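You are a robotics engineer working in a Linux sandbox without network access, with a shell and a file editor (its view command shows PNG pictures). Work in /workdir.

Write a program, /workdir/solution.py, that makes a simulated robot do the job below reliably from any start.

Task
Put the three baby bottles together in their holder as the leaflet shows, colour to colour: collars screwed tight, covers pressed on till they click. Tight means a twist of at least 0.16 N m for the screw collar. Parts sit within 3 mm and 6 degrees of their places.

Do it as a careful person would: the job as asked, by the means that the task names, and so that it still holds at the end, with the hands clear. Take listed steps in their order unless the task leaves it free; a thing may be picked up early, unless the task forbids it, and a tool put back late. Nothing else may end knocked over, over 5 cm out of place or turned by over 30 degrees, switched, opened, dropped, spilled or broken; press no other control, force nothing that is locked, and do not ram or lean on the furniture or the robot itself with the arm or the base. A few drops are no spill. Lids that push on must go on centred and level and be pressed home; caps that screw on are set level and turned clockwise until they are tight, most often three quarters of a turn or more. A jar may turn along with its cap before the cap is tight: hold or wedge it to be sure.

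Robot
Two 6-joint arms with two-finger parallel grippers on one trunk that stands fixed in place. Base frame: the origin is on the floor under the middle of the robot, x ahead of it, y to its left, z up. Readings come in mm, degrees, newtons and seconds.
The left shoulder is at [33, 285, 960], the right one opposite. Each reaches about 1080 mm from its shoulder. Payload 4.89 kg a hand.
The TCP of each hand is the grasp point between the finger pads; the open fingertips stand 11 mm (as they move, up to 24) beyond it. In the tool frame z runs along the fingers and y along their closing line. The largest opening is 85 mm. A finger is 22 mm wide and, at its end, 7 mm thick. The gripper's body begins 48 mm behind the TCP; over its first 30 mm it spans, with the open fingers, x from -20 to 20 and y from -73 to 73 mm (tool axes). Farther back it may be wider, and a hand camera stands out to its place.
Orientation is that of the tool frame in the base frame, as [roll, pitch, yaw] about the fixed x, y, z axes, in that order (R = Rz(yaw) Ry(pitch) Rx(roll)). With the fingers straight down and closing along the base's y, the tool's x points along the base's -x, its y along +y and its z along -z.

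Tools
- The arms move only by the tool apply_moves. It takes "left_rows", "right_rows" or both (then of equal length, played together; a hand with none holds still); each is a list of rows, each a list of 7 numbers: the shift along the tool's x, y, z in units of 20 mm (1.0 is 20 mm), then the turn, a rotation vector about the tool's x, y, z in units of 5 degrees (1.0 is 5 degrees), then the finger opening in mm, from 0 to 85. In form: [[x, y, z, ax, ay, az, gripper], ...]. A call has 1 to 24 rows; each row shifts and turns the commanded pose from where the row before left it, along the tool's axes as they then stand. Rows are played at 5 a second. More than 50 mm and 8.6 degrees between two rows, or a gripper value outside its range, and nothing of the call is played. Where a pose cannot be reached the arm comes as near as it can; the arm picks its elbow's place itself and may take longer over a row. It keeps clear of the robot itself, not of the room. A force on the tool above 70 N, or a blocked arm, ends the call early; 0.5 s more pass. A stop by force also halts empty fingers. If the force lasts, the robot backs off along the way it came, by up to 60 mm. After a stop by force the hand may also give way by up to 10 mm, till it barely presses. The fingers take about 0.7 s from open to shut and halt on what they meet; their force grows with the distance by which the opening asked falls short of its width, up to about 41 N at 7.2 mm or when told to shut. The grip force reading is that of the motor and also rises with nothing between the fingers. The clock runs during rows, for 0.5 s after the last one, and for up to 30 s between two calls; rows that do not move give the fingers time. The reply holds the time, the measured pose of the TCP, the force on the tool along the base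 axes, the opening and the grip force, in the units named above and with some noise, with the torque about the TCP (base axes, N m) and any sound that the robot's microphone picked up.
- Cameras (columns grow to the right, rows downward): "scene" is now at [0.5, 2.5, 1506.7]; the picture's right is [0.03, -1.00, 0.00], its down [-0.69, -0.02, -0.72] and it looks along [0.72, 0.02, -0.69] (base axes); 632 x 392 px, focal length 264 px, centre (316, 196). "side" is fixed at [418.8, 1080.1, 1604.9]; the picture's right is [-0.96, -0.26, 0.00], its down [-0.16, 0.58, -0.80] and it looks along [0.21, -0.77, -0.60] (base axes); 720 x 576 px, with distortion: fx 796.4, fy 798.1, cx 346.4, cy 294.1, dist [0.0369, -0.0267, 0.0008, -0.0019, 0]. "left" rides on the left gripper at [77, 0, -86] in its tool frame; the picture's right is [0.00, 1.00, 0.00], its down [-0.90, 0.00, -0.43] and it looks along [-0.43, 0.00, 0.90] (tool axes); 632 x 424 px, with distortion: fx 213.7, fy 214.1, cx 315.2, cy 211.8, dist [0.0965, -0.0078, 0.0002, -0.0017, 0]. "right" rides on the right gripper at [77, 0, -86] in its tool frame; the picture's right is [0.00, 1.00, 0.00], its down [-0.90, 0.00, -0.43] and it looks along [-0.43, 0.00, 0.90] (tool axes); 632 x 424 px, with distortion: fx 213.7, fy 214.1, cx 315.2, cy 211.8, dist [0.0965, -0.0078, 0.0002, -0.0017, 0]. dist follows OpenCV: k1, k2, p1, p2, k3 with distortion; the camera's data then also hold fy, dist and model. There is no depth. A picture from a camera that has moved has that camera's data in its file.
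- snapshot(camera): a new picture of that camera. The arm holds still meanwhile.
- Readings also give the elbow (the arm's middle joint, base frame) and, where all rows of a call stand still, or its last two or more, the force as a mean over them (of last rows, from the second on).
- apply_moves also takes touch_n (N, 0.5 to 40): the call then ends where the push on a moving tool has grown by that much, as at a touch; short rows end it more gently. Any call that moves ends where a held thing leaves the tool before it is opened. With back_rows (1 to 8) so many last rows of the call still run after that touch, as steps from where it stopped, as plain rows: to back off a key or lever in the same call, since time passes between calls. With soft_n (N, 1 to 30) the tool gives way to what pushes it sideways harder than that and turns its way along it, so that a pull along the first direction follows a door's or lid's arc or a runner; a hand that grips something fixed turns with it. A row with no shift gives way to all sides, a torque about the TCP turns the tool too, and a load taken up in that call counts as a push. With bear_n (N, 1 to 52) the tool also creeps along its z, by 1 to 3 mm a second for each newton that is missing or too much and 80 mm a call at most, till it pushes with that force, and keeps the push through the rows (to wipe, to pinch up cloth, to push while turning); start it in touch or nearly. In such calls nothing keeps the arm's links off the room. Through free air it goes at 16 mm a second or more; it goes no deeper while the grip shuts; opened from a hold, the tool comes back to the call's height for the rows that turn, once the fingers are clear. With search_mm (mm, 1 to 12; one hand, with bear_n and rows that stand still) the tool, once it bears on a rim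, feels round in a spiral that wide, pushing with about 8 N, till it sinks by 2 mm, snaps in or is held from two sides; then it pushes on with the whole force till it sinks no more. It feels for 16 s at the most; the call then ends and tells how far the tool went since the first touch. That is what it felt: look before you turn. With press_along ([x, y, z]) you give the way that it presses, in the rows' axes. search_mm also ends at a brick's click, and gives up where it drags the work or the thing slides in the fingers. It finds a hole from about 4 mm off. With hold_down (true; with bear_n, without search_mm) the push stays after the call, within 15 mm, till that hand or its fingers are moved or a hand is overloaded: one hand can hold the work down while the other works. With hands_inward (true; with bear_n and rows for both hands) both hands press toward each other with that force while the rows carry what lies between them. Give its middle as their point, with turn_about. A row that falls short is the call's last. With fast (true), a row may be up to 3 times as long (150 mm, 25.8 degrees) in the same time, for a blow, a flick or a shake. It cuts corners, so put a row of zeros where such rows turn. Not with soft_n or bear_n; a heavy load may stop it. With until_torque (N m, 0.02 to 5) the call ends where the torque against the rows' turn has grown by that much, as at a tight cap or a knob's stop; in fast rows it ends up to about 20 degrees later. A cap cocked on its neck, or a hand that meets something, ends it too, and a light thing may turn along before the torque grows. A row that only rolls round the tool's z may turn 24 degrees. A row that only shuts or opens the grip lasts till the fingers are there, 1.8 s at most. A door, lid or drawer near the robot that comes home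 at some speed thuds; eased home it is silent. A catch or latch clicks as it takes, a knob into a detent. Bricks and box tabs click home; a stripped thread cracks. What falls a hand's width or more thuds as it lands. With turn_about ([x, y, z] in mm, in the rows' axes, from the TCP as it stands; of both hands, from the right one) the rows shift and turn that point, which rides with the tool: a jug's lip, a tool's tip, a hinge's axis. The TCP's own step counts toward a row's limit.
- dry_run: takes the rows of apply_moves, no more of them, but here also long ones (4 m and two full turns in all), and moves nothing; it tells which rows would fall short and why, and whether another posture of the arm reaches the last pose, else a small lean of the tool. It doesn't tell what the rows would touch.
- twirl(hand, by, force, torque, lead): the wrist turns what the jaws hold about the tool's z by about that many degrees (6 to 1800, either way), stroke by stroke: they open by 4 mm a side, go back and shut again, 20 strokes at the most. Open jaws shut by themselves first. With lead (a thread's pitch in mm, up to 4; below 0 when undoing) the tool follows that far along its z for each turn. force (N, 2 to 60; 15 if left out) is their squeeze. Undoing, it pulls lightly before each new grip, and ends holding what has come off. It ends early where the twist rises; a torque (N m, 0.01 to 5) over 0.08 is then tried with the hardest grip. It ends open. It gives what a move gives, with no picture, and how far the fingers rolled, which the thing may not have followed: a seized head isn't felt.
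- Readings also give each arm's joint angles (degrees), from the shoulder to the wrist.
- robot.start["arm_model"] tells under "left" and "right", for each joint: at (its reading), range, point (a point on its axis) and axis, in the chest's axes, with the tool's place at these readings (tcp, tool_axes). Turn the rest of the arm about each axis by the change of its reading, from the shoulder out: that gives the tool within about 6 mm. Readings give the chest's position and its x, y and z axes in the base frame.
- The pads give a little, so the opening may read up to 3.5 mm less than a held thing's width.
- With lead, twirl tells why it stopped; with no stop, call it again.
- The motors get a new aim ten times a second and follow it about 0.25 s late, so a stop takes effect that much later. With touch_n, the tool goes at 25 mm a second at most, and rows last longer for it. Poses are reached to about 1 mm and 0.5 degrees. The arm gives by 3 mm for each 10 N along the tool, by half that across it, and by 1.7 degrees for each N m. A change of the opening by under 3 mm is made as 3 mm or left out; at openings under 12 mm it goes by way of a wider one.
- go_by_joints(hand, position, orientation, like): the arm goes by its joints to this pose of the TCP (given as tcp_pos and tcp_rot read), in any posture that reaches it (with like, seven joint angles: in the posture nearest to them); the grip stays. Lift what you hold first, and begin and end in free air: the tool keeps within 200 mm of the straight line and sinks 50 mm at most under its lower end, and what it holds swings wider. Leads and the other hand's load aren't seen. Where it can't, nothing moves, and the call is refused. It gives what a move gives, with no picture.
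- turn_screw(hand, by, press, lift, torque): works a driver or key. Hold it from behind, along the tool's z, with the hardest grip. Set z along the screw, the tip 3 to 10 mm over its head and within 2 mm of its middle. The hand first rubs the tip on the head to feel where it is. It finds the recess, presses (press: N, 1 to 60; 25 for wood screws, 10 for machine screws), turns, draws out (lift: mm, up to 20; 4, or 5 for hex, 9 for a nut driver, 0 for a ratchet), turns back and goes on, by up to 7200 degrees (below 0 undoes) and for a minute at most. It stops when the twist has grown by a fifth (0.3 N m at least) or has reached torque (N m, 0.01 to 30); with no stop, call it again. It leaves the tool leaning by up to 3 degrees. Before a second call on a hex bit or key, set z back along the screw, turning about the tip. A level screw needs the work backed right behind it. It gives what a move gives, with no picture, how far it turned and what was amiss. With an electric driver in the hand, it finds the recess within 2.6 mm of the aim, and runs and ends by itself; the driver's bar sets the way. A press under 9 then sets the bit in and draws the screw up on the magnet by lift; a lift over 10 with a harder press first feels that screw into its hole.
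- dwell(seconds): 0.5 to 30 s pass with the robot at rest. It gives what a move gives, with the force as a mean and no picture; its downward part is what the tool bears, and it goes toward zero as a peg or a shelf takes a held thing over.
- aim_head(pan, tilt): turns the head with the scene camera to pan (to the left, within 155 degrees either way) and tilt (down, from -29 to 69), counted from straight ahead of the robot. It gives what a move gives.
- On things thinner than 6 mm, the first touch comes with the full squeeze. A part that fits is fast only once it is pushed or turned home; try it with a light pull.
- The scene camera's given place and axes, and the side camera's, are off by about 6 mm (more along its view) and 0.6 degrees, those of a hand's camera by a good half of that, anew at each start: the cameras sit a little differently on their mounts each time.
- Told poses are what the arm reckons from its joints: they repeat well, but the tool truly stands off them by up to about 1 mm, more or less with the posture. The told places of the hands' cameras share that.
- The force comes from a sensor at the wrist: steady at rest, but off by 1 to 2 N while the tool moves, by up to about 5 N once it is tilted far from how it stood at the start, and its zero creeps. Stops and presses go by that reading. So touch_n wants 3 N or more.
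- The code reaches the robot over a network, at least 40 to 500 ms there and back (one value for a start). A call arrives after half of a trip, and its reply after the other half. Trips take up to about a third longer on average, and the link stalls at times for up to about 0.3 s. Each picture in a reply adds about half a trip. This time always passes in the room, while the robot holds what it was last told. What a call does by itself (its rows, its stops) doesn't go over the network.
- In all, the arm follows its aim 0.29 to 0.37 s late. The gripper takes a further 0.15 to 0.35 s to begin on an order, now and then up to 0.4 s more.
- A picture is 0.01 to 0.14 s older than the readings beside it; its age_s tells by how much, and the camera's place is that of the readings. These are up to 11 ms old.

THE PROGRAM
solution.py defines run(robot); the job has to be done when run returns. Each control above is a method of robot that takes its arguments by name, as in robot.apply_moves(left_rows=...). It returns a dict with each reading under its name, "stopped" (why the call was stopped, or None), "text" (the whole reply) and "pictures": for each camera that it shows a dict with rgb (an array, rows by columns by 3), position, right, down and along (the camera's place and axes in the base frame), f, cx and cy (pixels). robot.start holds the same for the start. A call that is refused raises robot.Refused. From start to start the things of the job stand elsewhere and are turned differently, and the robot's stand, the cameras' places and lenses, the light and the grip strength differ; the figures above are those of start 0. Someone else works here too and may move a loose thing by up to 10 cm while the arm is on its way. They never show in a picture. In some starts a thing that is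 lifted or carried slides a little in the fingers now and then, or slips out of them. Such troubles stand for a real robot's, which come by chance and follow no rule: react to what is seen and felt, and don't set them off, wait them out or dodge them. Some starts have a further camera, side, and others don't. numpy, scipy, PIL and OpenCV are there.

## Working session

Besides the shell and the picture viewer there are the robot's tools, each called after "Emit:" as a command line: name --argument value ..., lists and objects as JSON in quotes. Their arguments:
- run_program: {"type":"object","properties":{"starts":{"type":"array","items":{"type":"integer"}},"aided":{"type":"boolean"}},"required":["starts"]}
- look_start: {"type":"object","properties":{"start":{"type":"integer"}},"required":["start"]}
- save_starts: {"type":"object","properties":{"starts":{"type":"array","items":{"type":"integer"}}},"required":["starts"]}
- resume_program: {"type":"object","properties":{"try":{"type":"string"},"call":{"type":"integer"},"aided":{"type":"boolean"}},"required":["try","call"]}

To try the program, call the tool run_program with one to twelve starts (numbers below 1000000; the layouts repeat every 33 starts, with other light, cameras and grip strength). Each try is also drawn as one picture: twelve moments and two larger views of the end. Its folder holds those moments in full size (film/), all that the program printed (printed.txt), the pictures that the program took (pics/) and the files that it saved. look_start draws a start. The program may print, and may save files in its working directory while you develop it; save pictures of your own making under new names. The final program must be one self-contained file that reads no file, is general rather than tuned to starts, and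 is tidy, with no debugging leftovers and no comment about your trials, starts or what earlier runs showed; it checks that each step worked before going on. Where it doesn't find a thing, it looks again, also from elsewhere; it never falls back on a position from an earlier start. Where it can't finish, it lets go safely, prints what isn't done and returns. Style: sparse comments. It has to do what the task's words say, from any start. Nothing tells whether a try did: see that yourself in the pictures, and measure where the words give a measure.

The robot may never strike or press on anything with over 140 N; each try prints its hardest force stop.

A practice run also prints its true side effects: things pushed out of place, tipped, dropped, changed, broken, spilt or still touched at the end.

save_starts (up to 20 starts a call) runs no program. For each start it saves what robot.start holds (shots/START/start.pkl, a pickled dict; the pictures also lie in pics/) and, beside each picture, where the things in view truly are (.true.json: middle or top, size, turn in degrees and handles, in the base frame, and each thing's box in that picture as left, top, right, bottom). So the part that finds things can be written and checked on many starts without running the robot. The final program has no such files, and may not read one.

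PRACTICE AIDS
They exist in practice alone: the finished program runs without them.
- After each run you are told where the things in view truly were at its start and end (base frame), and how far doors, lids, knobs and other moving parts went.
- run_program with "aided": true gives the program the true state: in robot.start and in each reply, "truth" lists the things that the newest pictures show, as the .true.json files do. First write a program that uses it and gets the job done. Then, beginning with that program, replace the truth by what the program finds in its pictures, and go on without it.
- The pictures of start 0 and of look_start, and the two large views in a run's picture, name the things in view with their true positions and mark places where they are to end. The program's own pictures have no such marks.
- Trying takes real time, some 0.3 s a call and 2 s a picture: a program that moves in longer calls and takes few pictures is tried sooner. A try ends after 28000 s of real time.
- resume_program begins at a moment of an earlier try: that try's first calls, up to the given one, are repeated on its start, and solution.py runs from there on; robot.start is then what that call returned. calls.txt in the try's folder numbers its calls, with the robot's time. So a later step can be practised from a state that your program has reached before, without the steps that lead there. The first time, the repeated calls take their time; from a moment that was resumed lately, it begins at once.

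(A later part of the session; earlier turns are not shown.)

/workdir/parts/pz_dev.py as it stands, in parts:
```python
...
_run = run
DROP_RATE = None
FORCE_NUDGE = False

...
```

```bash
cd /workdir; cat parts/p7_scene.py parts/p8_arm.py; cat build.py
```

```text
# ---------------------------------------------------------------- what is where

ORDER = ('bottle', 'vent', 'teat', 'collar', 'cover')
SET_DOWN = dict(bottle=PLATE, vent=PLATE + 34, teat=PLATE + 104, collar=PLATE + 96, cover=PLATE + 107)
HOME = dict(SET_DOWN, collar=PLATE + 91, cover=PLATE + 105)
HOVER = dict(bottle=50, vent=83, teat=45, collar=62, cover=52)
DROPS_IN = dict(bottle=11, vent=8, teat=17, collar=3.5, cover=3.5)
# Tilts at which a part may be let go on the table, each with the tilt that it then comes to rest at.
LAID_AT = dict(bottle={0: 0, 90: 90}, vent={77: 77, 127: 127}, teat={0: 0, 32: 0, 114: 114}, collar={0: 0, 40: 0, 88: 90, 180: 180},
               cover={0: 0, 25: 0, 91: 93, 180: 180})
HOLDER_SIZE = (256, 88)
EASY_REACH = 882.0
AWKWARD, DEAD_END, NO_PLAN = 40.0, 1000.0, (np.inf, None, None)
FORK = 16.0


def colour_of(kind, bottle):
    return dict(vent='blue', teat='beige').get(kind, bottle)


def resting(part, spot, axis):
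    """The part with that axis, just above the spot."""
    thing = Thing(part.kind, part.colour, spot - axis * part.shape.top / 2, axis)
    thing.foot[2] += spot[2] + 1 - thing.lowest
    return thing


RINGS = [('ring', colour) for colour in COLOURS]
PARTS = [(kind, colour_of(kind, colour)) for kind in ORDER for colour in COLOURS]


class Scene:
    """The table, the loose parts, and for each colour the stack of ring and parts in the holder."""

    def __init__(self, table, things):
        self.table = table
        self.stacks = {t.colour: [t] for t in things if t.kind == 'ring'}
        self.loose = [t for t in things if t.kind != 'ring']
        self.unsure = []

    @property
    def built(self):
        return [thing for stack in self.stacks.values() for thing in stack]

    @property
    def things(self):
        return self.built + self.loose + self.table.pegs

    @property
    def missing(self):
        known = collections.Counter((thing.kind, thing.colour) for thing in self.things)
        return list((collections.Counter(PARTS) - known).elements())

    @property
    def holder_yaw(self):
        x, y, _ = self.stacks['yellow'][0].foot - self.stacks['green'][0].foot
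        return np.degrees(np.arctan2(y, x))

    def waiting_for(self, kind):
        return [colour for colour, stack in self.stacks.items() if len(stack) == ORDER.index(kind) + 1]

    def seat(self, kind, colour):
        return Thing(kind, colour_of(kind, colour), np.append(self.stacks[colour][-1].foot[:2], SET_DOWN[kind]))

    def obstacles(self, without=()):
        table = self.table
        plate = table.covered(self.stacks['pink'][0].foot, self.holder_yaw, HOLDER_SIZE)
        heights = np.where(table.fixed > MAT, table.fixed, np.float32(0))
        for spot in self.unsure:
            heights = np.maximum(heights, np.float32(MAT + 104) * (norm(table.spots - spot[:2], axis=2) < 170))
        for thing in self.things:
            if thing not in without:
                skin = thing.skin(1.5)
                np.maximum.at(heights, Table.cells(skin), np.float32(skin[:, 2]))
        return Obstacles(cv2.dilate(np.where(plate, np.float32(PLATE), table.ground), np.ones((3, 3))), heights)

    def goal(self, kind, colour, part):
        return self.seat(kind, colour), self.obstacles(self.stacks[colour][1:] + [part]), HOVER[kind]

    def free_spots(self, obstacles, near, count=5):
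        """Level places with room round them, the roomiest and nearest first."""
        level = cv2.morphologyEx(obstacles.ground, cv2.MORPH_GRADIENT, np.ones((3, 3))) == 0
        room = ndimage.distance_transform_edt(level & (obstacles.heights == 0) & (self.table.inland > 30)) * Table.STEP
        worth = np.where(room > 45, np.minimum(room, 90) - norm(self.table.spots - near[:2], axis=2) / 25, -np.inf)
        worth -= np.maximum(self.table.spots[..., 0] - 780, 0) / 3 + np.maximum(200 - self.table.inland, 0) / 5
        spots = []
        while len(spots) < count and worth.max() > -np.inf:
            cell = np.unravel_index(worth.argmax(), worth.shape)
            spots.append(np.append(self.table.spots[cell], obstacles.ground[cell]))
            worth[norm(self.table.spots - spots[-1][:2], axis=2) < 90] = -np.inf
        return spots

    def lay_downs(self, part, obstacles, tilt):
        """Goals that have the part touch down on a free spot with its axis at that tilt."""
        return [(resting(part, spot, heading(azimuth, tilt)), obstacles, 50)
                for spot in self.free_spots(obstacles, part.heart) for azimuth in (range(0, 360, 45) if tilt % 180 else [0])]

    def around(self, part):
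        """The obstacles to taking the part: all but itself and a stack that it sits on."""
        under = [t for stack in self.stacks.values() if norm((part.heart - stack[0].foot)[:2]) < 25 for t in stack]
        return self.obstacles([part] + under)

    def detour(self, arms, part, seats):
        """The best way to lay the part down elsewhere, if possible such that it can be brought to a seat from there."""
        around, best, onward = self.around(part), NO_PLAN, {}
        for tilt, rest in LAID_AT[part.kind].items():
            for cost, pick, put in plans(arms, part, around, self.lay_downs(part, around, tilt), False):
                if cost >= best[0] or best[0] >= DEAD_END and len(onward) > 60:
                    break
                if put.thing not in onward:
                    laid, spot = put.thing, np.append(put.thing.middle[:2], put.thing.lowest - 1)
                    laid = resting(part, spot, heading(np.degrees(np.arctan2(laid.axis[1], laid.axis[0])), rest))
                    onward[put.thing] = next(plans(arms, laid, around, seats, True), [DEAD_END + rest])[0]
                    best = min(best, (cost + onward[put.thing], pick, put), key=lambda way: way[0])
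            if best[0] < DEAD_END:
                break
        return best

    def push(self, arms, part):
        """The best way to push the part into the open with the fingertips: cost, arm, start, end and the tool's axes."""
        table, around, everything = self.table, self.around(part), self.obstacles()
        free = (around.heights == 0) & (around.ground < part.lowest + 5) & (table.inland > 0)
        room = np.minimum(ndimage.distance_transform_edt(free) * Table.STEP, 90) - np.maximum(table.spots[..., 0] - 820, 0) / 2
        skin, found = part.skin(3) - part.heart, []
        for arm, azimuth, height, length in itertools.product(arms, range(0, 360, 20), (5, 16), (50, 85)):
            way = heading(azimuth)
            rooms = table.at(room, part.heart + np.outer(np.linspace(0, length - 10, 5), way))
            if rooms.min() < min(rooms[0] - 4, 25):
                continue
            axes = np.array([facing_down(azimuth + yaw, lean) for yaw in range(0, 360, 90) for lean in (0, -15, 15, -30, 30)])
            behind = 17 + 8 * abs(axes[:, :, 1] @ way) - (skin @ way)[abs(skin @ np.cross(UP, way)) < 22].min()
            starts = (np.append(part.heart[:2], part.lowest + height) - np.outer(behind, way)
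                      - axes[:, :, 2] * finger_reach(FORK) + np.outer(11 * abs(axes[:, 2, 0]), UP))
            costs = sum(appraise(arm, starts + way * length * share, axes, around if share else everything, hand_points(FORK, FORK), 60)
                        for share in (0, 0.5, 1))
            k = costs.argmin()
            found.append((costs[k] / 3 + height / 2 - rooms[-1] - length / 5, arm, starts[k], starts[k] + way * length, axes[k]))
        return min(found, key=lambda push: push[0], default=[np.inf])

    def shifted_holder(self, shift):
        return np.vstack([ring.foot + shift + turn(UP * self.holder_yaw) @ [x, y, 0] for ring in self.stacks['pink'][:1]
                          for x in np.linspace(-0.5, 0.5, 65) * HOLDER_SIZE[0] for y in np.linspace(-0.5, 0.5, 23) * HOLDER_SIZE[1]])

    def holder_shift(self):
        """The least shift over the free table that brings every ring within easy reach of an arm."""
        shoulders = np.array([SHOULDER * MIRROR[hand] for hand in HANDS])
        rings = np.array([stack[0].foot for stack in self.stacks.values()])
        taken = (self.obstacles(self.built).floors[..., 2] > TABLE) | (cv2.dilate(self.table.ground, np.ones((5, 5))) > TABLE)
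        choices = []
        for azimuth in range(120, 241, 10):
            for distance in range(0, 45, 4):
                shift = heading(azimuth) * distance
                if distance and self.table.at(taken, self.shifted_holder(shift)).sum() > self.table.at(taken, self.shifted_holder(0)).sum():
                    break
                farthest = norm((rings[:, None] + shift - shoulders)[..., :2], axis=2).min(1).max()
                choices.append((10 * max(farthest - EASY_REACH, 0) + distance, shift))
        return min(choices, key=lambda choice: choice[0])[1]


# ---------------------------------------------------------------- moving an arm

class Mishap(Exception):
    """A step didn't go as planned."""


class Arm:
    def __init__(self, robot, hand):
        self.robot, self.hand = robot, hand
        self.camera = Camera()
        self.opening = 85.0
        self.hold = self.part = None
        self.failures = collections.Counter()
        self.read(robot.start)

    def read(self, reply):
        self.place, angles, self.width, self.force, self.moment = (
            np.array(reply[f'{self.hand}_{name}'], float) for name in ('tcp_pos', 'tcp_rot', 'width', 'force', 'moment'))
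        self.axes = Rotation.from_euler('xyz', angles, degrees=True).as_matrix()
        self.joints = joints_for(self.hand, self.place, self.axes)
        self.stopped, self.text = reply['stopped'], reply['text']
        DBG.reply(self, reply)  # DEV

    def carried(self):
        width = round(float(self.width))
        points = hand_points(max(width, round(self.opening)), width)
        return points if self.hold is None else np.vstack([points, self.hold.points()])

    def load(self):
        """The held part, where it is now."""
        self.part.foot, self.part.axis = self.place + self.axes @ self.hold.foot, self.axes @ self.hold.axis
        return self.part

    def play(self, poses, **options):
        """Moves through the poses, one row each, and tells whether something stopped it."""
        rows, place, axes = [], self.place, self.axes
        for next_place, next_axes in poses:
            step = np.append(axes.T @ (next_place - place) / 20, turn_of(axes.T @ next_axes) / 5)
            rows.append(step.tolist() + [float(self.opening)])
            place, axes = next_place, next_axes
        for first in range(0, len(rows), 24):
            try:
                self.read(self.robot.apply_moves(**{f'{self.hand}_rows': rows[first:first + 24]}, **options))
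            except self.robot.Refused as refusal:
                raise Mishap(f'a move was refused ({refusal})')
            if self.stopped:
                break
        stopped = self.stopped
        if self.hold is not None and 'left the tool' in (stopped or ''):
            self.read(self.robot.dwell(seconds=1))
        if self.hold is not None and self.opening < self.hold.width and self.width < self.opening + 1.2:
            self.load()
            self.hold = None
            raise Mishap(f'the {self.part.kind} slipped out of the fingers')
        return bool(stopped)

    def line(self, place, axes, step, start=None):
        """Poses along the straight way there, at most step apart."""
        start, start_axes = start or (self.place, self.axes)
        twist = turn_of(axes @ start_axes.T)
        count = int(max(norm(place - start) / step, norm(twist) / 6)) + 1
        return [(start + (place - start) * k / count, turn(twist * k / count) @ start_axes) for k in range(1, count + 1)]

    def follow(self, poses):
        if self.play(poses + poses[-1:]) or norm(self.place - poses[-1][0]) > 8:
            raise Mishap(f'the {self.hand} arm was held up')

    def reach(self, place, axes):
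        """Goes straight there through free air, and corrects what is left."""
        for _ in range(3):
            if norm(place - self.place) > 0.35 or norm(turn_of(axes @ self.axes.T)) > 0.3:
                self.follow(self.line(place, axes, 25))

    def roll_to(self, axes):
        """Turns the wrist the way that keeps it within its range."""
        joints = joints_for(self.hand, self.place, axes)
        count = int(abs(joints - self.joints)[5] / 20)
        if count:
            self.follow(list(zip(*pose_at(self.hand, np.linspace(self.joints, joints, count + 2)[1:])[:2])))

    def rise(self, height, way=UP):
        goal, axes = self.place + way * height, self.axes
        self.play(self.line(goal, axes, 15) + [(goal, axes)])
        if norm(goal - self.place) > 5:  # after pressing, the first part of the way only takes the push off
            self.follow(self.line(goal, axes, 15))

    def feel(self, place, axes, force, slow=0.0):
        """Goes straight there until it touches something, the last stretch slowly; tells whether it touched."""
        before = place - unit(place - self.place) * min(slow, norm(place - self.place))
        poses = self.line(before, axes, 5 if slow else 10) + self.line(place, axes, 1.5, (before, axes))
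        return self.play(poses, touch_n=force)

    def grip(self, opening):
        self.opening = min(opening, 85.0)
        self.play([(self.place, self.axes)])

    def bear(self, force, rows=3):
        self.play([(self.place, self.axes)] * rows, bear_n=force, press_along=(-UP @ self.axes).tolist())

    def look(self):
        picture = self.robot.snapshot(camera=self.hand)
        DBG.picture(self, picture)  # DEV
        return View(picture['pictures'][self.hand], self.camera, (self.place, self.axes), float(self.width))
import glob,re,sys
final='final' in sys.argv
fs=[f for f in sorted(glob.glob('/workdir/parts/p*.py')) if not (final and 'pz_' in f)]
s=''.join(open(f).read() for f in fs)
if final: s=''.join(l for l in s.splitlines(True) if not l.rstrip().endswith('# DEV')); s=re.sub(r'\n{4,}','\n\n\n',s)
if 'resume' in sys.argv: s+=f"\nDBG.start = ({glob.glob('/workdir/runs/'+sys.argv[2]+'*')[0]!r}, {sys.argv[3]})\n"
compile(s,'s','exec'); open('/workdir/solution.py','w').write(s); print(len(s.splitlines()),'lines')
```

```bash
cd /workdir; cat parts/p3_view.py parts/p4_fit.py
```

```text
# ---------------------------------------------------------------- pictures

WOOD_TINT, WOOD_WARMTH = np.array([0.18, 0.0, -0.35]), 0.0225


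def ramp(x, low, high):
    return np.clip((x - low) / (high - low), 0, 1)


class Camera:
    """What is learnt about one camera: how it sits on its mount, and its colour cast."""

    def __init__(self):
        self.mount = np.zeros(6)
        self.gain = np.ones(3, np.float32)


class View:
    def __init__(self, picture, camera, tool=None, width=None):
        self.camera = camera
        self.told_eye = np.array(picture['position'], float)
        self.told_axes = Rotation.from_matrix([picture['right'], picture['down'], picture['along']]).as_matrix()
        self.focal = np.array([picture['f'], picture.get('fy', picture['f'])])
        self.middle = np.array([picture['cx'], picture['cy']])
        self.dist = np.array(picture.get('dist', np.zeros(5)), float)
        self.raw = cv2.GaussianBlur(np.asarray(picture['rgb'], np.float32), (0, 0), 0.7)
        self.size = np.array(self.raw.shape[1::-1])
        self.sway = np.zeros(6)
        self.tool, self.width, self.maps = tool, width, {}
        self.aim()
        self.clear = np.ones(self.raw.shape[:2], np.uint8)
        if tool is not None:
            self.mask_hand(width)

    def aim(self):
        error = self.camera.mount + self.sway
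        self.eye = self.told_eye + error[:3] @ self.told_axes
        self.axes = turn(error[3:]).T @ self.told_axes

    def project(self, points, slopes=False):
        c = (points - self.eye) @ self.axes.T
        depth = np.maximum(c[:, 2:], 1e-3)
        xy = np.clip(c[:, :2] / depth, -1.9, 1.9)
        k1, k2, p1, p2, _ = self.dist
        r2 = (xy * xy).sum(1, keepdims=True)
        scale = 1 + r2 * (k1 + k2 * r2) + 2 * (xy @ [p2, p1])[:, None]
        pixel = (xy * scale + r2 * [p2, p1]) * self.focal + self.middle
        pixel[c[:, 2] < 15] = -999
        if not slopes:
            return pixel
        bend = scale[..., None] * np.eye(2) + (2 * k1 + 4 * k2 * r2)[..., None] * xy[:, :, None] * xy[:, None]
        bend *= self.focal[:, None] / depth[..., None]
        return pixel, np.concatenate([bend, -bend @ xy[..., None]], 2), c

    def mask_hand(self, width):
        place, axes = self.tool
        for outline, half in finger_links(width):
            pixels = self.project(place + np.array([(x, y, z) for y, z in outline for x in (-half, half)]) @ axes.T)
            cv2.fillConvexPoly(self.clear, cv2.convexHull(np.int32(pixels[pixels[:, 0] > -999])), 0)
        self.clear[int(self.project((place + axes @ [20, 0, -50])[None])[0, 1]):] = 0
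        self.clear = cv2.erode(self.clear, np.ones((13, 13), np.uint8))

    def inside(self, pixel, margin=1):
        return ((pixel >= margin) & (pixel < self.size - 1 - margin)).all(1)

    def at(self, image, pixel):
        p = np.clip(pixel + 0.5, 0, self.size - 1).astype(int)
        return image[p[:, 1], p[:, 0]]

    def sees(self, pixel):
        return self.inside(pixel) & (self.at(self.clear, pixel) > 0)

    def sees_held(self, pixel, points):
        x, y, _ = ((points - self.tool[0]) @ self.tool[1]).T
        return self.sees(pixel) | self.inside(pixel, 3) & ((abs(y) < self.width / 2 - 1) | (x > 13))

    def map(self, name):
        """How much each pixel looks like the named material, from 0 to 255."""
        if not self.maps:
            self.maps = {key: np.uint8(255 * like + 0.5) for key, like in materials(self.raw * self.camera.gain).items()}
        return self.maps[name]

    def like(self, names, pixel):
        column, row = np.clip(pixel + 0.5, 0, self.size - 1).astype(int).T
        return np.array([self.map(name)[row, column] for name in names]) / np.float32(255)


def materials(rgb):
    hue, saturation, value = cv2.split(cv2.cvtColor(rgb + 2, cv2.COLOR_RGB2HSV))
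    lit = ramp(value, 10, 24)

    def tone(middle, spread, dull, vivid):
        return ramp(abs((hue - middle + 180) % 360 - 180), spread + 8, spread) * ramp(saturation, dull, vivid) * lit

    r, g, b = cv2.split(np.log(cv2.GaussianBlur(rgb, (0, 0), 0.8) + 2))
    warmth = r - g - 0.45 * (g - b)
    yellow = tone(51, 10, 0.3, 0.42) * ramp(warmth, -0.09, -0.17)
    cloth = np.maximum(tone(20, 6, 0.56, 0.66), tone(280, 22, 0.15, 0.25))
    blue = tone(214, 14, 0.25, 0.35) * ramp(b - g, 0.19, 0.29)
    beige = tone(42, 10, 0.14, 0.22) * (1 - yellow) * (1 - cloth)
    glare = tone(46, 8, 0.18, 0.3) * ramp(warmth, 0.0, -0.05) * ramp(value, 160, 205)
    wood = beige * ramp(saturation, 0.3, 0.38) * ramp(abs(warmth - 0.035), 0.05, 0.035)
    wood_warmth = (cv2.blur(wood * warmth, (141, 141)) + 0.02 * WOOD_WARMTH) / (cv2.blur(wood, (141, 141)) + 0.02)
    rubber = beige * ramp(wood_warmth - warmth, 0.015, 0.045)
    mat = tone(200, 22, 0.05, 0.12) * (1 - blue)
    glass = ramp(saturation, 0.22, 0.12) * lit
    return dict(green=tone(128, 28, 0.16, 0.3), pink=tone(340, 16, 0.16, 0.3), yellow=yellow, blue=blue, beige=beige,
                rubber=rubber, mat=mat, glass=glass, cloth=cloth, paper=ramp(saturation, 0.38, 0.26) * lit,
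                glaring=np.maximum(yellow, glare), background=np.minimum(0.4 + 0.6 * (beige - rubber + mat) - 0.25 * glass, 1))


def patch_name(colour):
    """The map that tells this colour from the table's."""
    return 'rubber' if colour == 'beige' else colour


def balance(views):
    """Sets the camera's colour gains so that the table's wood has its usual tint."""
    spots = np.stack(np.meshgrid(np.arange(500, 1000, 8.0), np.arange(-600, 700, 8.0), TABLE), -1).reshape(-1, 3)
    tints = []
    for view in views:
        pixel = view.project(spots)
        rgb = view.at(view.raw, pixel[view.sees(pixel)]) + 2
        tint = np.log(rgb / rgb[:, 1:2])
        tints.append(tint[(abs(tint - WOOD_TINT) < 0.18).all(1) & (rgb[:, 0] > 60) & (rgb[:, 0] < 245)])
    views[0].camera.gain = np.float32(np.exp(WOOD_TINT - np.median(np.vstack(tints), 0)))
    for view in views:
        view.maps = {}


# ---------------------------------------------------------------- fitting shapes to pictures

FREE = np.array([6.0, 6.0, 6.0, 12.0, 12.0, 12.0])
TUMBLED = np.array([4.0, 4.0, 2.0, 20.0, 20.0, 20.0])
STANDING = np.array([6.0, 6.0, 0.05, 0.05, 0.05, 0.05])
NUDGED = np.array([2.0, 2.0, 0.7, 2.0, 2.0, 3.0])
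HELD = np.array([4.0, 1.0, 4.0, 0.3, 8.0, 0.3])
SLIDING = np.array([6.0, 6.0, 0.3, 0.05, 0.05, 3.0])
HEART = dict(ring=9, peg=33, bottle=45, vent=68, teat=14, collar=10, cover=23)


class Thing:
    """A part: foot is the middle of its underside, axis points from there to its top."""

    def __init__(self, kind, colour, foot, axis=UP):
        self.kind, self.colour = kind, colour
        self.foot, self.axis = np.array(foot, float), np.array(axis, float)
        self.shape = SHAPES[kind]
        self.score = self.seen = 0.0

    @property
    def middle(self):
        return self.foot + self.axis * self.shape.top / 2

    @property
    def heart(self):
        """The middle of the part's bulk."""
        return self.foot + self.axis * HEART[self.kind]

    @property
    def tilt(self):
        return angle_between(self.axis, UP)

    @property
    def lowest(self):
        r, z = self.shape.corner.T
        return self.foot[2] + (z * self.axis[2] - r * np.hypot(*self.axis[:2])).min()

    def copy(self):
        return Thing(self.kind, self.colour, self.foot, self.axis)

    def move(self, change, pivot):
        rotation = turn(change[3:])
        self.foot, self.axis = pivot + change[:3] + rotation @ (self.foot - pivot), rotation @ self.axis

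    def skin(self, spacing, lift=0.0):
        return self.foot + self.shape.skin(spacing, lift) @ frame_about(self.axis).T

    def layers(self):
        if self.kind == 'bottle':
            return [(SHAPES['band'], self.colour, 1.0), (self.shape, 'glass', 0.5)]
        return [(self.shape, self.colour, 1.0)]

    def hides(self, points, eye, shape=None):
        frame = frame_about(self.axis)
        way = unit(points - eye)
        size = self.shape.reach[-1] / 2
        along = way @ (self.middle - eye)
        near = (norm(eye + way * along[:, None] - self.middle, axis=1) < size) & (along < norm(points - eye, axis=1) + size)
        hidden = np.zeros(len(points), bool)
        if near.any():
            start = eye + way[near] * np.minimum(along + size, norm(points - eye, axis=1))[near, None]
            hidden[near] = (shape or self.shape).blocks((start - self.foot) @ frame, -way[near] @ frame)
        return hidden


def expected_edges(view, thing, others=(), held=False):
    """Where the thing's edges should show: for each layer, its material and weight, then arrays over the edge points."""
    frame = frame_about(thing.axis)
    if held and thing.kind == 'teat' and view.width > 14:
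        frame = frame_with(thing.axis, view.tool[1][:, 1]) * [1, min((view.width + 0.7) / 28, 1), 1]  # the grip flattens it
    per_pixel = norm(thing.middle - view.eye) / view.focal[0]
    for shape, material, trust in thing.layers():
        points, tangent, outward, outline = shape.edges(np.linalg.solve(frame, view.eye - thing.foot), 3.0 * per_pixel)
        points = thing.foot + points @ frame.T
        pixel, slopes, c = view.project(points, True)
        keep = view.sees_held(pixel, points) if held else view.sees(pixel)
        for other in others:
            if other is not thing and keep.any():
                keep[keep] = ~other.hides(points[keep], view.eye)
        if keep.sum() < 4:
            continue
        to_camera = (view.axes @ frame).T
        run = unit(np.einsum('nij,nj->ni', slopes[keep], tangent[keep] @ to_camera))
        across = run[:, ::-1] * [1, -1]
        slope = np.einsum('ni,nij->nj', across, slopes[keep])
        side = np.where((slope * (outward[keep] @ to_camera)).sum(1) < 0, -1, 1)[:, None]
        yield material, trust, points[keep], c[keep], pixel[keep], slopes[keep], across * side, slope * side, outline[keep]


def slide(things, views, reach, others=(), tool=None):
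    """Shifts the things, over the table or between the tool's pads, to where their outlines best enclose their colours."""
    steps = np.arange(-reach, reach + 1, 2.0)
    shifts = np.stack(np.meshgrid(steps, steps), -1).reshape(-1, 2) @ (np.eye(3)[:2] if tool is None else tool.T[::2])
    worth = np.zeros(len(shifts))
    for view, thing in itertools.product(views, things):
        for material, trust, _, _, pixel, slopes, across, _, outline in expected_edges(view, thing, others, tool is not None):
            moved = pixel[outline, None] + np.einsum('nij,mj->nmi', slopes[outline], shifts @ view.axes.T)
            for side in (-1, 1):
                looks = view.like([patch_name(material)], (moved + 2 * side * across[outline, None]).reshape(-1, 2))
                worth -= side * trust * looks.reshape(-1, len(shifts)).sum(0)
    for thing in things:
        thing.foot = thing.foot + shifts[np.argmax(worth - 0.01 * norm(shifts, axis=1))]


def sample(image, pixels):
    return cv2.remap(image, pixels, None, cv2.INTER_LINEAR, borderMode=cv2.BORDER_REPLICATE)


def match_edges(view, thing, span, others=(), held=False):
    """Pairs the thing's expected edges with edges in the picture, at most span mm across them."""
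    per_pixel = norm(thing.middle - view.eye) / view.focal[0]
    found = []
    for material, trust, points, c, pixel, _, across, slope, outline in expected_edges(view, thing, others, held):
        reach = float(np.clip(span / per_pixel, 1.5, 14))
        offsets = np.arange(-np.ceil(reach) - 2, np.ceil(reach) + 2.1, 0.5)
        lines = np.float32(pixel[:, None] + across[:, None] * offsets[:, None])
        aside = np.float32(across[:, None, ::-1] * [0.8, -0.8])
        colour = sample(view.raw, lines - aside) + sample(view.raw, lines + aside)
        like = sample(view.map('glaring' if material == 'yellow' else material), lines) / np.float32(255)
        change = norm(colour[:, 2:] - colour[:, :-2], axis=2)
        level = norm(colour, axis=2).mean(1, keepdims=True) + 60
        here, before, after = change[:, 3:-3], change[:, 2:-4], change[:, 4:-2]
        inner, outer, offsets = np.maximum(like[:, :-8], like[:, 1:-7]), like[:, 8:], offsets[4:-4]
        strength = ramp(here / level, 0.008, 0.05) * ((here >= before) & (here > after)) * (0.1 + 0.9 * inner)
        if material in COLOURS + ('blue',):
            strength *= np.where(outline[:, None], 1 - 0.7 * outer, 0.5)
        best = np.argmax(strength * (1 + np.sqrt(here / level) * 3) * np.exp(-0.5 * (offsets / reach) ** 2), 1)
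        n = np.arange(len(best))
        a, b, d = before[n, best], here[n, best], after[n, best]
        offset = offsets[best] + np.clip(0.25 * (d - a) / np.maximum(2 * b - a - d, 1e-6), -0.25, 0.25)
        found.append((points, c, slope, offset, strength[n, best] * trust, np.where(outline, 1.0, 0.5) * trust))
        if DEV is not None: DEV.append((view, thing, None, pixel, across, slope, offset, strength[n, best] * trust))  # DEV
    return [np.concatenate(column) for column in zip(*found)]


DEV = None  # DEV


def motion_rows(match, view, pivot):
    """How the matched edges move in the picture as their thing shifts, and turns about the pivot."""
    slope = match[2] @ view.axes
    return np.hstack([slope, np.radians(np.cross(match[0] - pivot, slope))])


def edge_weights(match, left, scale):
    return match[4] / (1 + (left / scale) ** 2) ** 2


def fit(things, views, spans, slack, others=(), tool=None):
    """Moves the things as one body onto their edges in the views and returns the share of edges found.

    slack: how far they may plausibly shift along and turn about the base's axes, or the tool's if they are held.
    """
    axes = np.kron(np.eye(2), np.eye(3) if tool is None else tool)
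    stiffness = axes / np.square(slack) @ axes.T
    total, score, seen = np.zeros(6), 0.0, 0.0
    for span in spans:
        pivot = np.mean([thing.heart for thing in things], 0)
        matches = [(view, match_edges(view, thing, span, others, tool is not None)) for view in views for thing in things]
        matches = [(view, match) for view, match in matches if match]
        if not matches:
            break
        rows = np.vstack([motion_rows(match, view, pivot) for view, match in matches])
        match = [np.concatenate(column) for column in zip(*[match for _, match in matches])]
        change = np.zeros(6)
        for narrow in (1, 2, 4):
            weight = edge_weights(match, match[3] - rows @ change, np.maximum(span * norm(match[2], axis=1) / narrow, 1.0)) / 2
            change = np.linalg.solve(rows.T * weight @ rows + stiffness, rows.T @ (weight * match[3]) - stiffness @ total)
        for thing in things:
            thing.move(change, pivot)
        total += change
        seen = match[5].sum()
        score = edge_weights(match, match[3] - rows @ change, 1.5).sum() / max(seen, 20)
    for thing in things:
        thing.score, thing.seen = score, seen
    return score


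def coloured(thing, points, eye):
    """Which of the points lie behind the thing's coloured part."""
    if thing.kind == 'bottle':
        return thing.hides(points, eye, SHAPES['band']) & ~thing.hides(points, eye, SHAPES['shoulder'])
    return thing.hides(points, eye)


def filled(thing, views, others):
    """How well the thing's silhouette matches a patch of its colour in the views, from 0 to 1."""
    steps = np.linspace(-0.7, 0.7, 29) * thing.shape.reach[-1]
    shared = either = 1e-6
    for view in views:
        sight = frame_about(unit(thing.middle - view.eye))
        screen = thing.middle + np.stack(np.broadcast_arrays(steps[:, None], steps, 0), -1).reshape(-1, 3) @ sight.T
        screen = screen[view.sees(view.project(screen))]
        behind = view.eye + (screen - view.eye) * 1.3
        inside = coloured(thing, behind, view.eye)
        judged = np.ones(len(screen), bool)
        for other in others:
            judged &= ~other.hides(np.where(inside[:, None], screen, behind), view.eye)
        like = view.like([patch_name(thing.colour)], view.project(screen))[0] * judged
        shared += like[inside].sum()
        either += (inside & judged).sum() + like[~inside].sum()
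    return shared / either


def fit_held(part, view):
    """Where the part lies between the pads; it may have slid down or swung since it was where it is thought to be."""
    place, axes = view.tool
    sight = frame_about(unit(part.heart - view.eye))
    steps = np.arange(-0.6, 0.6, 0.018)
    screen = view.eye + 400 * np.stack(np.broadcast_arrays(steps[:, None], steps, 1), -1).reshape(-1, 3) @ sight.T
    pixel = view.project(screen)
    like = view.like([patch_name(part.colour)], pixel)[0]
    worth = (like - 0.5 * view.sees(pixel)) * view.inside(pixel)
    worth /= max(coloured(part, screen, view.eye).sum(), 100)
    down, trials = -way_out(axes), []
    for drop, swing in [(0, 0)] + list(itertools.product((0, 11, 22), (0, -12, 12, -25, 25))):
        trial = part.copy()
        trial.move(np.append(down * drop, axes[:, 1] * swing), place + axes[:, 2] * 14)
        if trials:
            slide([trial], [view], 6, tool=axes)
        fit([trial], [view], (4, 3, 2, 1.5), HELD, tool=axes)
        shift = trial.heart - part.heart
        unlikely = norm(shift) / 300 + norm(shift - down * max(shift @ down, 0)) / 100 + angle_between(trial.axis, part.axis) / 200
        trials.append((worth[coloured(trial, screen, view.eye)].sum() + trial.score * np.sqrt(trial.seen) / 10 - unlikely, trial))
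    best = max(trials, key=lambda trial: trial[0])[1]
    if norm(best.heart - part.heart) < 4.5 and angle_between(best.axis, part.axis) < 6:  # within the picture's own error
        best.foot, best.axis = (best.foot + part.foot) / 2, unit(best.axis + part.axis)
    return best


def adjust(things, slacks, views, spans):
    """Fits the things, the cameras' mounts and each view's small sway together."""
    cameras = list({id(view.camera): view.camera for view in views}.values())
    stiffness = np.concatenate(slacks + [[4, 4, 4, 0.5, 0.5, 0.5]] * len(cameras) + [[0.3, 0.3, 0.3, 0.06, 0.06, 0.06]] * len(views)) ** -2.0
    total = np.concatenate([np.zeros(6 * len(things))] + [c.mount for c in cameras] + [v.sway for v in views])
    of_thing, of_camera, of_view = np.split(np.arange(len(total)).reshape(-1, 6), [len(things), len(things) + len(cameras)])
    for span in spans:
        blocks = []
        for (k, view), (n, thing) in itertools.product(enumerate(views), enumerate(things)):
            match = view.inside(view.project(thing.middle[None]))[0] and match_edges(view, thing, span)
            if match:
                own = -np.hstack([match[2], np.radians(np.cross(match[1], match[2]))])
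                columns = np.concatenate([of_thing[n], of_camera[cameras.index(view.camera)], of_view[k]])
                blocks.append((columns, np.hstack([motion_rows(match, view, thing.heart), own, own]), match))
        change = np.zeros(len(total))
        for narrow in (1, 2, 4):
            information, pull = np.diag(stiffness), -stiffness * total
            for columns, rows, match in blocks:
                scale = np.maximum(span * norm(match[2], axis=1) / narrow, 1.0)
                weight = edge_weights(match, match[3] - rows @ change[columns], scale) / 2
                information[np.ix_(columns, columns)] += rows.T * weight @ rows
                pull[columns] += rows.T @ (weight * match[3])
            change = np.linalg.solve(information, pull)
        total += change
        for thing, columns in zip(things, of_thing):
            thing.move(change[columns], thing.heart)
        for camera, columns in zip(cameras, of_camera):
            camera.mount = total[columns]
        for view, columns in zip(views, of_view):
            view.sway = total[columns]
            view.aim()
```

```bash
cd /workdir; cat parts/p5_find.py; cat sm.py; cat t_mc.py
```

```text
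# ---------------------------------------------------------------- finding things

WORK_AREA = np.array([[410.0, -660.0], [1090.0, 780.0]])
CELL = 5.0
RESTING_TILTS = dict(ring={0: 1}, bottle={0: 1, 90: 24, 180: 1}, vent={0: 1, 76: 24, 127: 18, 180: 1},
                     teat={0: 1, 18: 8, 112: 12, 140: 6}, collar={0: 1, 16: 6, 90: 6, 180: 1},
                     cover={0: 1, 14: 6, 93: 12, 180: 1})
SURE = dict(ring=0.55, bottle=0.55, vent=0.6, teat=0.85, collar=0.6, cover=0.7)


def votes(views, names, axes):
    """For each material, how well the views agree that it fills each cell of a grid."""
    grid = np.stack(np.meshgrid(*map(np.float32, axes), indexing='ij'), -1)
    shares = []
    for cells in np.array_split(grid.reshape(-1, 3), grid.size // 150000 + 1):
        agree, judged = np.zeros((2, len(names), len(cells)), np.float32)
        for view in views:
            pixel = view.project(cells)
            trust = np.float32(np.clip(330 / norm(cells - view.eye, axis=1), 0, 1) ** 2) * view.sees(pixel)
            *looks, against = view.like(names + ['background'], pixel)
            agree += trust * looks
            judged += trust * np.maximum(looks, against)
        shares.append(agree / (judged + 0.04 * len(views) + 0.1))
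    return dict(zip(names, np.hstack(shares).reshape(-1, *grid.shape[:3])))


def nearest_views(views, thing, count=5):
    usable = [v for v in views if v.sees(v.project(thing.middle[None]))[0]]
    return sorted(usable, key=lambda v: norm(v.eye - thing.middle))[:count]


class Table:
    """Height maps of what stays put: mats, pegs, cloths and the leaflet."""
    CORNER, STEP, SIZE = np.array([360.0, -780.0]), 2.0, (470, 850)
    MAT_SIZE, LEAFLET_WIDTH, LEAFLET_TOP, LEAFLET_LEAN = (320, 260), 420, 1012, 0.42

    def __init__(self, views):
        axes = [c + np.arange(n) * self.STEP for c, n in zip(self.CORNER, self.SIZE)]
        self.spots = np.stack(np.meshgrid(*axes, indexing='ij'), -1)
        share = votes(views, ['mat', 'paper', 'beige', 'cloth'], [axes[0][::2], axes[1][::2], [MAT - 3]])
        share = {name: cv2.resize(s[..., 0], self.SIZE[::-1]) for name, s in share.items()}
        self.ground = np.full(self.SIZE, TABLE, np.float32)
        self.pegs = []
        for _ in range(2):
            middle, yaw = self.rectangle(share['mat'] * (self.ground == TABLE), self.MAT_SIZE)
            self.ground[self.covered(middle, yaw, self.MAT_SIZE)] = MAT
            pegs = [Thing('peg', 'mat', np.append(middle, MAT) + turn(UP * yaw) @ [110, y, 0]) for y in (-86, 0, 86)]
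            for peg in pegs:
                fit([peg], nearest_views(views, peg), (7, 4, 2), STANDING)
            self.pegs = max(self.pegs, pegs, key=lambda row: sum(peg.score for peg in row))

        behind_mats = self.spots[self.ground == MAT, 0].max() + 20
        middle, yaw = self.rectangle(share['paper'] * (self.ground == TABLE), (60, self.LEAFLET_WIDTH), behind_mats)
        self.leaflet = middle, yaw  # DEV
        behind, aside = np.moveaxis((self.spots - middle) @ turn(UP * yaw)[:2, :2], -1, 0)
        board = np.minimum(TABLE + (behind + 33) / self.LEAFLET_LEAN, self.LEAFLET_TOP)
        board[abs(aside) > self.LEAFLET_WIDTH / 2 + 8] = 0
        cloth = ndimage.binary_closing(ndimage.binary_opening(share['cloth'] > 0.4, iterations=3), iterations=6)
        self.heaps = np.where(cloth, TABLE + np.minimum(15 + 1.5 * self.STEP * ndimage.distance_transform_edt(cloth), 95), 0)
        self.fixed = np.float32(np.maximum.reduce([self.ground, board, self.heaps]))
        bare = ndimage.binary_opening(share['beige'] + share['mat'] > 0.55, iterations=4)
        rows, columns = (np.flatnonzero(p > 0.3 * p.max()) for p in (bare.sum(1), bare.sum(0)))
        top = np.zeros(self.SIZE, bool)
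        top[max(rows[0], 1):rows[-1], max(columns[0], 1):columns[-1]] = True
        self.inland = ndimage.distance_transform_edt(top) * self.STEP

    def rectangle(self, share, size, behind=0):
        """Where a rectangle of that size best outlines a patch of the map."""
        reach = int(np.hypot(*size) / 2 / self.STEP) + 12
        grid = np.stack(np.mgrid[-reach:reach + 1, -reach:reach + 1], -1) * self.STEP
        found = []
        for yaw in np.arange(-20, 20.1, 1.0):
            local = grid @ turn(UP * yaw)[:2, :2]
            beyond = (abs(local) - np.divide(size, 2)).max(-1)
            kernel = -np.sign(beyond) * np.clip(1 - abs(beyond) / 20, 0, 1) * ~((behind > 0) & (local[..., 0] > size[0] / 2 - 20))
            response = cv2.filter2D(share, -1, np.float32(kernel), borderType=cv2.BORDER_CONSTANT)
            response *= self.spots[..., 0] > behind
            found.append((response.max(), yaw, self.spots.reshape(-1, 2)[response.argmax()]))
        _, yaw, middle = max(found, key=lambda f: f[0])
        return middle, yaw

    def covered(self, middle, yaw, size):
        return (abs((self.spots - middle[:2]) @ turn(UP * yaw)[:2, :2]) <= np.divide(size, 2)).all(-1)

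    @classmethod
    def cells(cls, points):
        return tuple(np.clip((points[..., k] - cls.CORNER[k]) / cls.STEP + 0.5, 0, cls.SIZE[k] - 1).astype(int) for k in (0, 1))

    def at(self, heights, points):
        return heights[self.cells(points)]


def resting_axes(kind):
    return [heading(azimuth, tilt) for tilt, count in RESTING_TILTS[kind].items() for azimuth in np.arange(count) * 360 / count]


def guesses(kind, colour, share, corner, places, table, raised):
    """The poses in which the part best covers cells of its colour, with none of that colour around it."""
    margin = 16
    padded = np.pad(share, margin)
    strides = np.array(padded.strides) // padded.itemsize
    seeds = np.argwhere(ndimage.uniform_filter(share, (3, 3, 3) if kind in ('vent', 'teat') else (11, 11, 3)) > 0.1)
    spots = corner + seeds * CELL
    usable = (table.at(table.inland, spots) > 0) & (table.at(table.fixed, spots) < spots[:, 2] + 25)
    seeds, spots = seeds[usable], spots[usable]
    ground = np.full(len(seeds), PLATE) if kind == 'ring' else table.at(table.ground, spots)
    found = []
    shape, heart = SHAPES['band' if kind == 'bottle' else kind], HEART[kind]
    for axis in resting_axes(kind):
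        lowest = spots[:, 2] + Thing(kind, colour, -axis * heart, axis).lowest
        rest = ground if abs(axis[2]) == 1 else TABLE + 3
        resting = (lowest > rest - 4) & (lowest < rest + 5 + raised)
        here = spots[resting]
        at = ((seeds[resting] + margin) @ strides)[:, None]
        inner, outer = (padded.ravel()[at + np.round((p - UP * heart) @ frame_about(axis).T / CELL).astype(int) @ strides].mean(1)
                        for p in (shape.skin(10, -2), shape.skin(14, 8)))
        worth = inner - 0.7 * outer
        for _ in range(places if len(here) else 0):
            best = np.argmax(worth)
            if worth[best] > 0.1:
                found.append((worth[best], here[best], axis))
            worth[norm(here - here[best], axis=1) < 22] = 0
    kept = []
    for worth, spot, axis in sorted(found, key=lambda f: -f[0]):
        rivals = [k for k in kept if norm(k[1] - spot) < 22]
        new_place = not rivals and sum(k[3] for k in kept) < places
        new_way = 0 < len(rivals) < 3 and worth > 0.75 * rivals[0][0] and all(k[2] @ axis < 0.96 for k in rivals)
        if new_place or new_way or axis[2] == 1:
            kept.append((worth, spot, axis, new_place))
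    return [Thing(kind, colour, spot - axis * heart, axis) for _, spot, axis, _ in kept]


def standing_bottles(views, colour, table, area):
    """Guesses from the near side of the band, which is all that shows of it from above."""
    spots = table.spots[::3, ::3].reshape(-1, 2)
    spots = spots[((spots > area[0]) & (spots < area[1])).all(1)]
    spots = np.column_stack([spots, table.at(cv2.dilate(table.ground, np.ones((9, 9))), spots)])
    spots = spots[(table.at(table.inland, spots) > 0) & (table.at(table.fixed, spots) < MAT + 25)]
    worth = np.zeros(len(spots))
    for view in views:
        toward = unit((view.eye - spots) * [1, 1, 0])
        aside = toward[:, [1, 0, 2]] * [1, -1, 0]
        for out, side, height, sign in ((26, 0, 35, 1), (26, 0, 55, 1), (18, 18, 45, 1), (18, -18, 45, 1),
                                        (26, 0, 16, -1), (26, 0, 74, -1), (0, 34, 45, -1), (0, -34, 45, -1)):
            pixel = view.project(spots + toward * out + aside * side + UP * height)
            worth += sign * view.like([colour], pixel)[0] * view.sees(pixel)
    found = []
    while len(found) < 9 and worth.max(initial=0) > 2:
        best = spots[np.argmax(worth)]
        found.append(Thing('bottle', colour, best))
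        worth[norm(spots - best, axis=1) < 30] = 0
    return found


def plausible(thing, table):
    """From 0 to 1: whether the thing rests on the table or a mat in a way that it could stay in."""
    if thing.kind == 'ring':
        return 1.0
    corners = thing.shape.corner[thing.shape.convex]
    around = np.linspace(0, 2 * np.pi, 24, endpoint=False)
    rims = np.array([(r * np.cos(a), r * np.sin(a), z) for r, z in corners for a in around])
    points = np.vstack([thing.foot + rims @ frame_about(thing.axis).T, thing.skin(5)])
    gaps = [points[:, 2] - table.at(table.ground, points + [x, y, 0]) for x in (-3, 3) for y in (-3, 3)]
    gap = np.min(gaps, 0)
    touching = np.float32(points[gap < np.max(gaps, 0).min() + 2, :2])
    balance_point = thing.foot + thing.axis * dict(vent=62, teat=12).get(thing.kind, thing.shape.top / 2)
    overhang = -cv2.pointPolygonTest(cv2.convexHull(touching), tuple(balance_point[:2]), True)
    sunk = ramp(TABLE - points[:, 2].min(), 3, 9)
    return float((1 - 0.25 * ramp(gap.min(), 3, 8)) * (1 - 0.25 * ramp(overhang, 3, 8)) * (1 - sunk))


def overlap(a, b):
    if norm(a.middle - b.middle) > 110:
        return False
    cores = [t.foot + np.outer(np.linspace(*dict(vent=(66, 78), bottle=(22, 86), cover=(18, 28)).get(t.kind, (10, 14)), 5), t.axis)
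             for t in (a, b)]
    limit = 0.6 * sum(dict(vent=12, teat=14).get(t.kind, 25) for t in (a, b))
    return norm(cores[0][:, None] - cores[1], axis=2).min() < limit


def refine(thing, views, table, others):
    thing.score = fit([thing], views, (5, 3, 2), FREE, others) * plausible(thing, table)
    return thing


def settle(thing, views, table, others):
    """Fits a rough guess to the views and scores it."""
    near = nearest_views(views, thing)
    slide([thing], near, 12)
    if fit([thing], near, (5, 3), [6, 6, 0.3, 1, 1, 1] if thing.axis[2] == 1 else FREE / 3, others) > 0.18:
        refine(thing, near, table, others)
    return thing


def polish(thing, views, table, others):
    """Tries the thing's other resting poses at the same place and keeps the best."""
    near = nearest_views(views, thing)
    trials = []
    for axis in resting_axes(thing.kind) + [-thing.axis]:
        trial = Thing(thing.kind, thing.colour, thing.heart - axis * HEART[thing.kind], axis)
        trial.foot[2] += (table.at(table.ground, thing.heart) if abs(axis[2]) == 1 else TABLE + 3) - trial.lowest
        slide([trial], near[:4], 10)
        fit([trial], near[:4], (9, 7, 6, 5, 4, 3), TUMBLED)
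        trials.append(trial)
    best = sorted(trials, key=lambda t: -t.score)[:6]
    return max([thing] + [refine(trial, near, table, others) for trial in best], key=lambda t: t.score)


def find(views, wanted, table, known=(), area=WORK_AREA, raised=0, thorough=True):
    """Looks for the wanted (kind, colour) pairs on the table, away from the known things."""
    corner = np.append(area[0], TABLE + 2)
    axes = [np.arange(low, high, CELL) for low, high in zip(corner, np.append(area[1], TABLE + 115))]
    share = votes(views, sorted({patch_name(colour) for _, colour in wanted}), axes)
    candidates, likeliest = [], []
    for (kind, colour), count in sorted(collections.Counter(wanted).items()):
        rough = guesses(kind, colour, share[patch_name(colour)], corner, count + (6 if kind == 'teat' else 4), table, raised)
        if kind == 'bottle':
            rough += standing_bottles(views, colour, table, area)
        rough = [t for t in rough if not any(overlap(t, other) for other in known)]
        candidates += [settle(t, views, table, table.pegs) for t in rough]
        likeliest += rough[:3 * count:3]
    things, wanted = [], list(wanted)
    for thing in sorted(candidates, key=lambda t: -t.score / SURE[t.kind]):
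        hopeless = thing.score < 0.2 and thing not in likeliest
        if hopeless or (thing.kind, thing.colour) not in wanted or any(overlap(thing, t) for t in things + list(known)):
            continue
        if thorough and thing.kind != 'ring' and (thing.score < SURE[thing.kind] or thing.tilt > 45):
            thing = polish(thing, views, table, table.pegs)
        others = things + list(known)
        if thing.score < (0.6 if thorough else 0.45) * SURE[thing.kind] or any(overlap(thing, t) for t in others):
            continue
        doubtful = thorough and thing.score < 0.9 * SURE[thing.kind]
        if not doubtful or filled(thing, nearest_views(views, thing), others) > (0.05 if thing.kind == 'bottle' else 0.2):
            things.append(thing)
            wanted.remove((thing.kind, thing.colour))
    global CANDS; CANDS = candidates + things  # DEV
    return things


def calibrate(things, views, table, spans):
    """Refines the cameras' mounts on these things; those that stand flat give the height."""
    slacks = []
    for thing in things:
        height = PLATE if thing.kind == 'ring' else table.at(table.ground, thing.foot)
        ring = thing.foot + np.array([heading(a) for a in range(0, 360, 30)]) * (thing.shape.radius + 5)
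        flat = thing.kind == 'ring' or thing.kind != 'vent' and thing.tilt < 9 and np.ptp(table.at(table.ground, ring)) == 0
        if flat:
            thing.axis, thing.foot = UP, np.append(thing.middle[:2], height)
        slacks.append(STANDING if flat else FREE)
    adjust(things, slacks, views, spans)

import sys,glob,re
for d in sorted(glob.glob(f'/workdir/runs/{sys.argv[1]}_start*'),key=lambda d:int(d.split('start')[1])):
    try: T=open(d+'/trace.txt').read().split('\n')
    except FileNotFoundError: print(d,'no trace'); continue
    print('==',d.split('/')[-1],T[-2][:50])
    out=[]
    for l in T:
        if re.search('FORCED|MISHAP|CRASH|search|aside|drag|thud|crack|nudge|touching|dragged',l):
            k=re.sub(r'^ *[\d.]+ c\d+ +','',l)[:110]
            if out and out[-1][1]==k: out[-1][2]+=1
            else: out.append([' '.join(l.split()[:2]),k,1])
    for a,k,n in out[:int(sys.argv[2]) if len(sys.argv)>2 else 10]: print('  ',a,k,f'x{n}' if n>1 else '')
from map import *
# t_mc.py seed n : where do dropped parts end, and can they be got at?
rng=np.random.default_rng(int(sys.argv[1])); runs=[os.path.basename(d) for d in sorted(glob.glob('runs/02[2-8]_start*')) if os.path.exists(d+'/points.pkl')]
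TILTS=dict(bottle=[90]*5+[0],vent=[77,77,127,180],teat=[0,114,114,114,114,114],collar=[0,0,180,180,90],cover=[0,180,93,93])
def sample():
    while True:
        run=runs[rng.integers(len(runs))]; sv=pickle.load(open(f'runs/{run}/points.pkl','rb')); keys=[k for k in sv if k!='table']
        p=sv[keys[rng.integers(len(keys))]]
        tab=Table.__new__(Table); tab.__dict__.update(sv['table']); tab.pegs=[Thing(*x) for x in tab.pegs]
        sc=Scene(tab,[Thing(*x) for x in p['loose']]); sc.stacks={c:[Thing(*x) for x in s] for c,s in p['stacks'].items()}
        n=min(map(len,sc.stacks.values()))
        if n>5: continue
        kind=ORDER[n-1]
        if os.environ.get('KIND',kind)!=kind: continue
        c=[t for t in sc.loose if t.kind==kind and any(colour_of(kind,c)==t.colour for c in sc.waiting_for(kind))]
        if not c: continue
        part=c[rng.integers(len(c))]; col=[c for c in sc.waiting_for(kind) if colour_of(kind,c)==part.colour]
        sc.loose.remove(part); o=sc.obstacles(); u=1 if 'KIND' in os.environ else np.clip(rng.uniform(-0.7,1.4),0,1)
        for _ in range(30):
            xy=part.heart[:2]*(1-u)+sc.stacks[col[0]][0].foot[:2]*u+rng.normal(0,75 if 'KIND' in os.environ else 45 if kind=='bottle' else 35,2)
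            if tab.at(tab.inland,xy)<10: continue
            t=resting(part,np.append(xy,TABLE),heading(rng.uniform(0,360),rng.choice(TILTS[kind]))); s=t.skin(3)
            t.foot[2]+=(tab.at(o.ground,s)-s[:,2]).max(); s=t.skin(3)
            if (tab.at(o.heights,s)>s[:,2]).any(): continue
            sc.loose.append(t); return run,sc,t,col
def judge(sc,t,col):
    goals=[sc.goal(t.kind,c,t) for c in col]
    p=next(plans(ARMS,t,sc.around(t),goals,True),NO_PLAN)
    if p[0]<AWKWARD: return 'direct'
    d=sc.detour(ARMS,t,goals)
    if p[0]<d[0]+AWKWARD/2: return 'awkward'
    if d[0]==np.inf: return 'none' if sc.push(ARMS,t)[0]==np.inf else 'drag'
    return ('detour' if d[0]<DEAD_END else 'deadend')+f'{d[2].thing.tilt:.0f}w{d[1].hold.width}'+('*' if p[0]<np.inf else '')
if __name__=='__main__':
    bad=[]
    for i in range(int(sys.argv[2])):
        run,sc,t,col=sample(); t0=time.time(); r=judge(sc,t,col)
        near=sorted((round(norm((o.heart-t.heart)[:2])),o.kind) for o in sc.things if o is not t)[:2]
        print(r,t.kind,round(t.tilt),run,t.middle.round(),near,round(time.time()-t0),flush=True)
        if r in ('none','drag'): bad.append((run,[(o.kind,o.colour,o.foot,o.axis) for o in sc.loose],{c:[(o.kind,o.colour,o.foot,o.axis) for o in s] for c,s in sc.stacks.items()},col)); pickle.dump(bad,open(f'v/bad{sys.argv[1]}.pkl','wb'))
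```

```bash
cd /workdir; sed -i 's/^DROP_RATE = None/DROP_RATE = dict(bottle=0, vent=0, teat=0.5, collar=0.25, cover=0.25)/; s/^FORCE_NUDGE = False/FORCE_NUDGE = True/' parts/pz_dev.py; python build.py
```

```text
2094 lines
```

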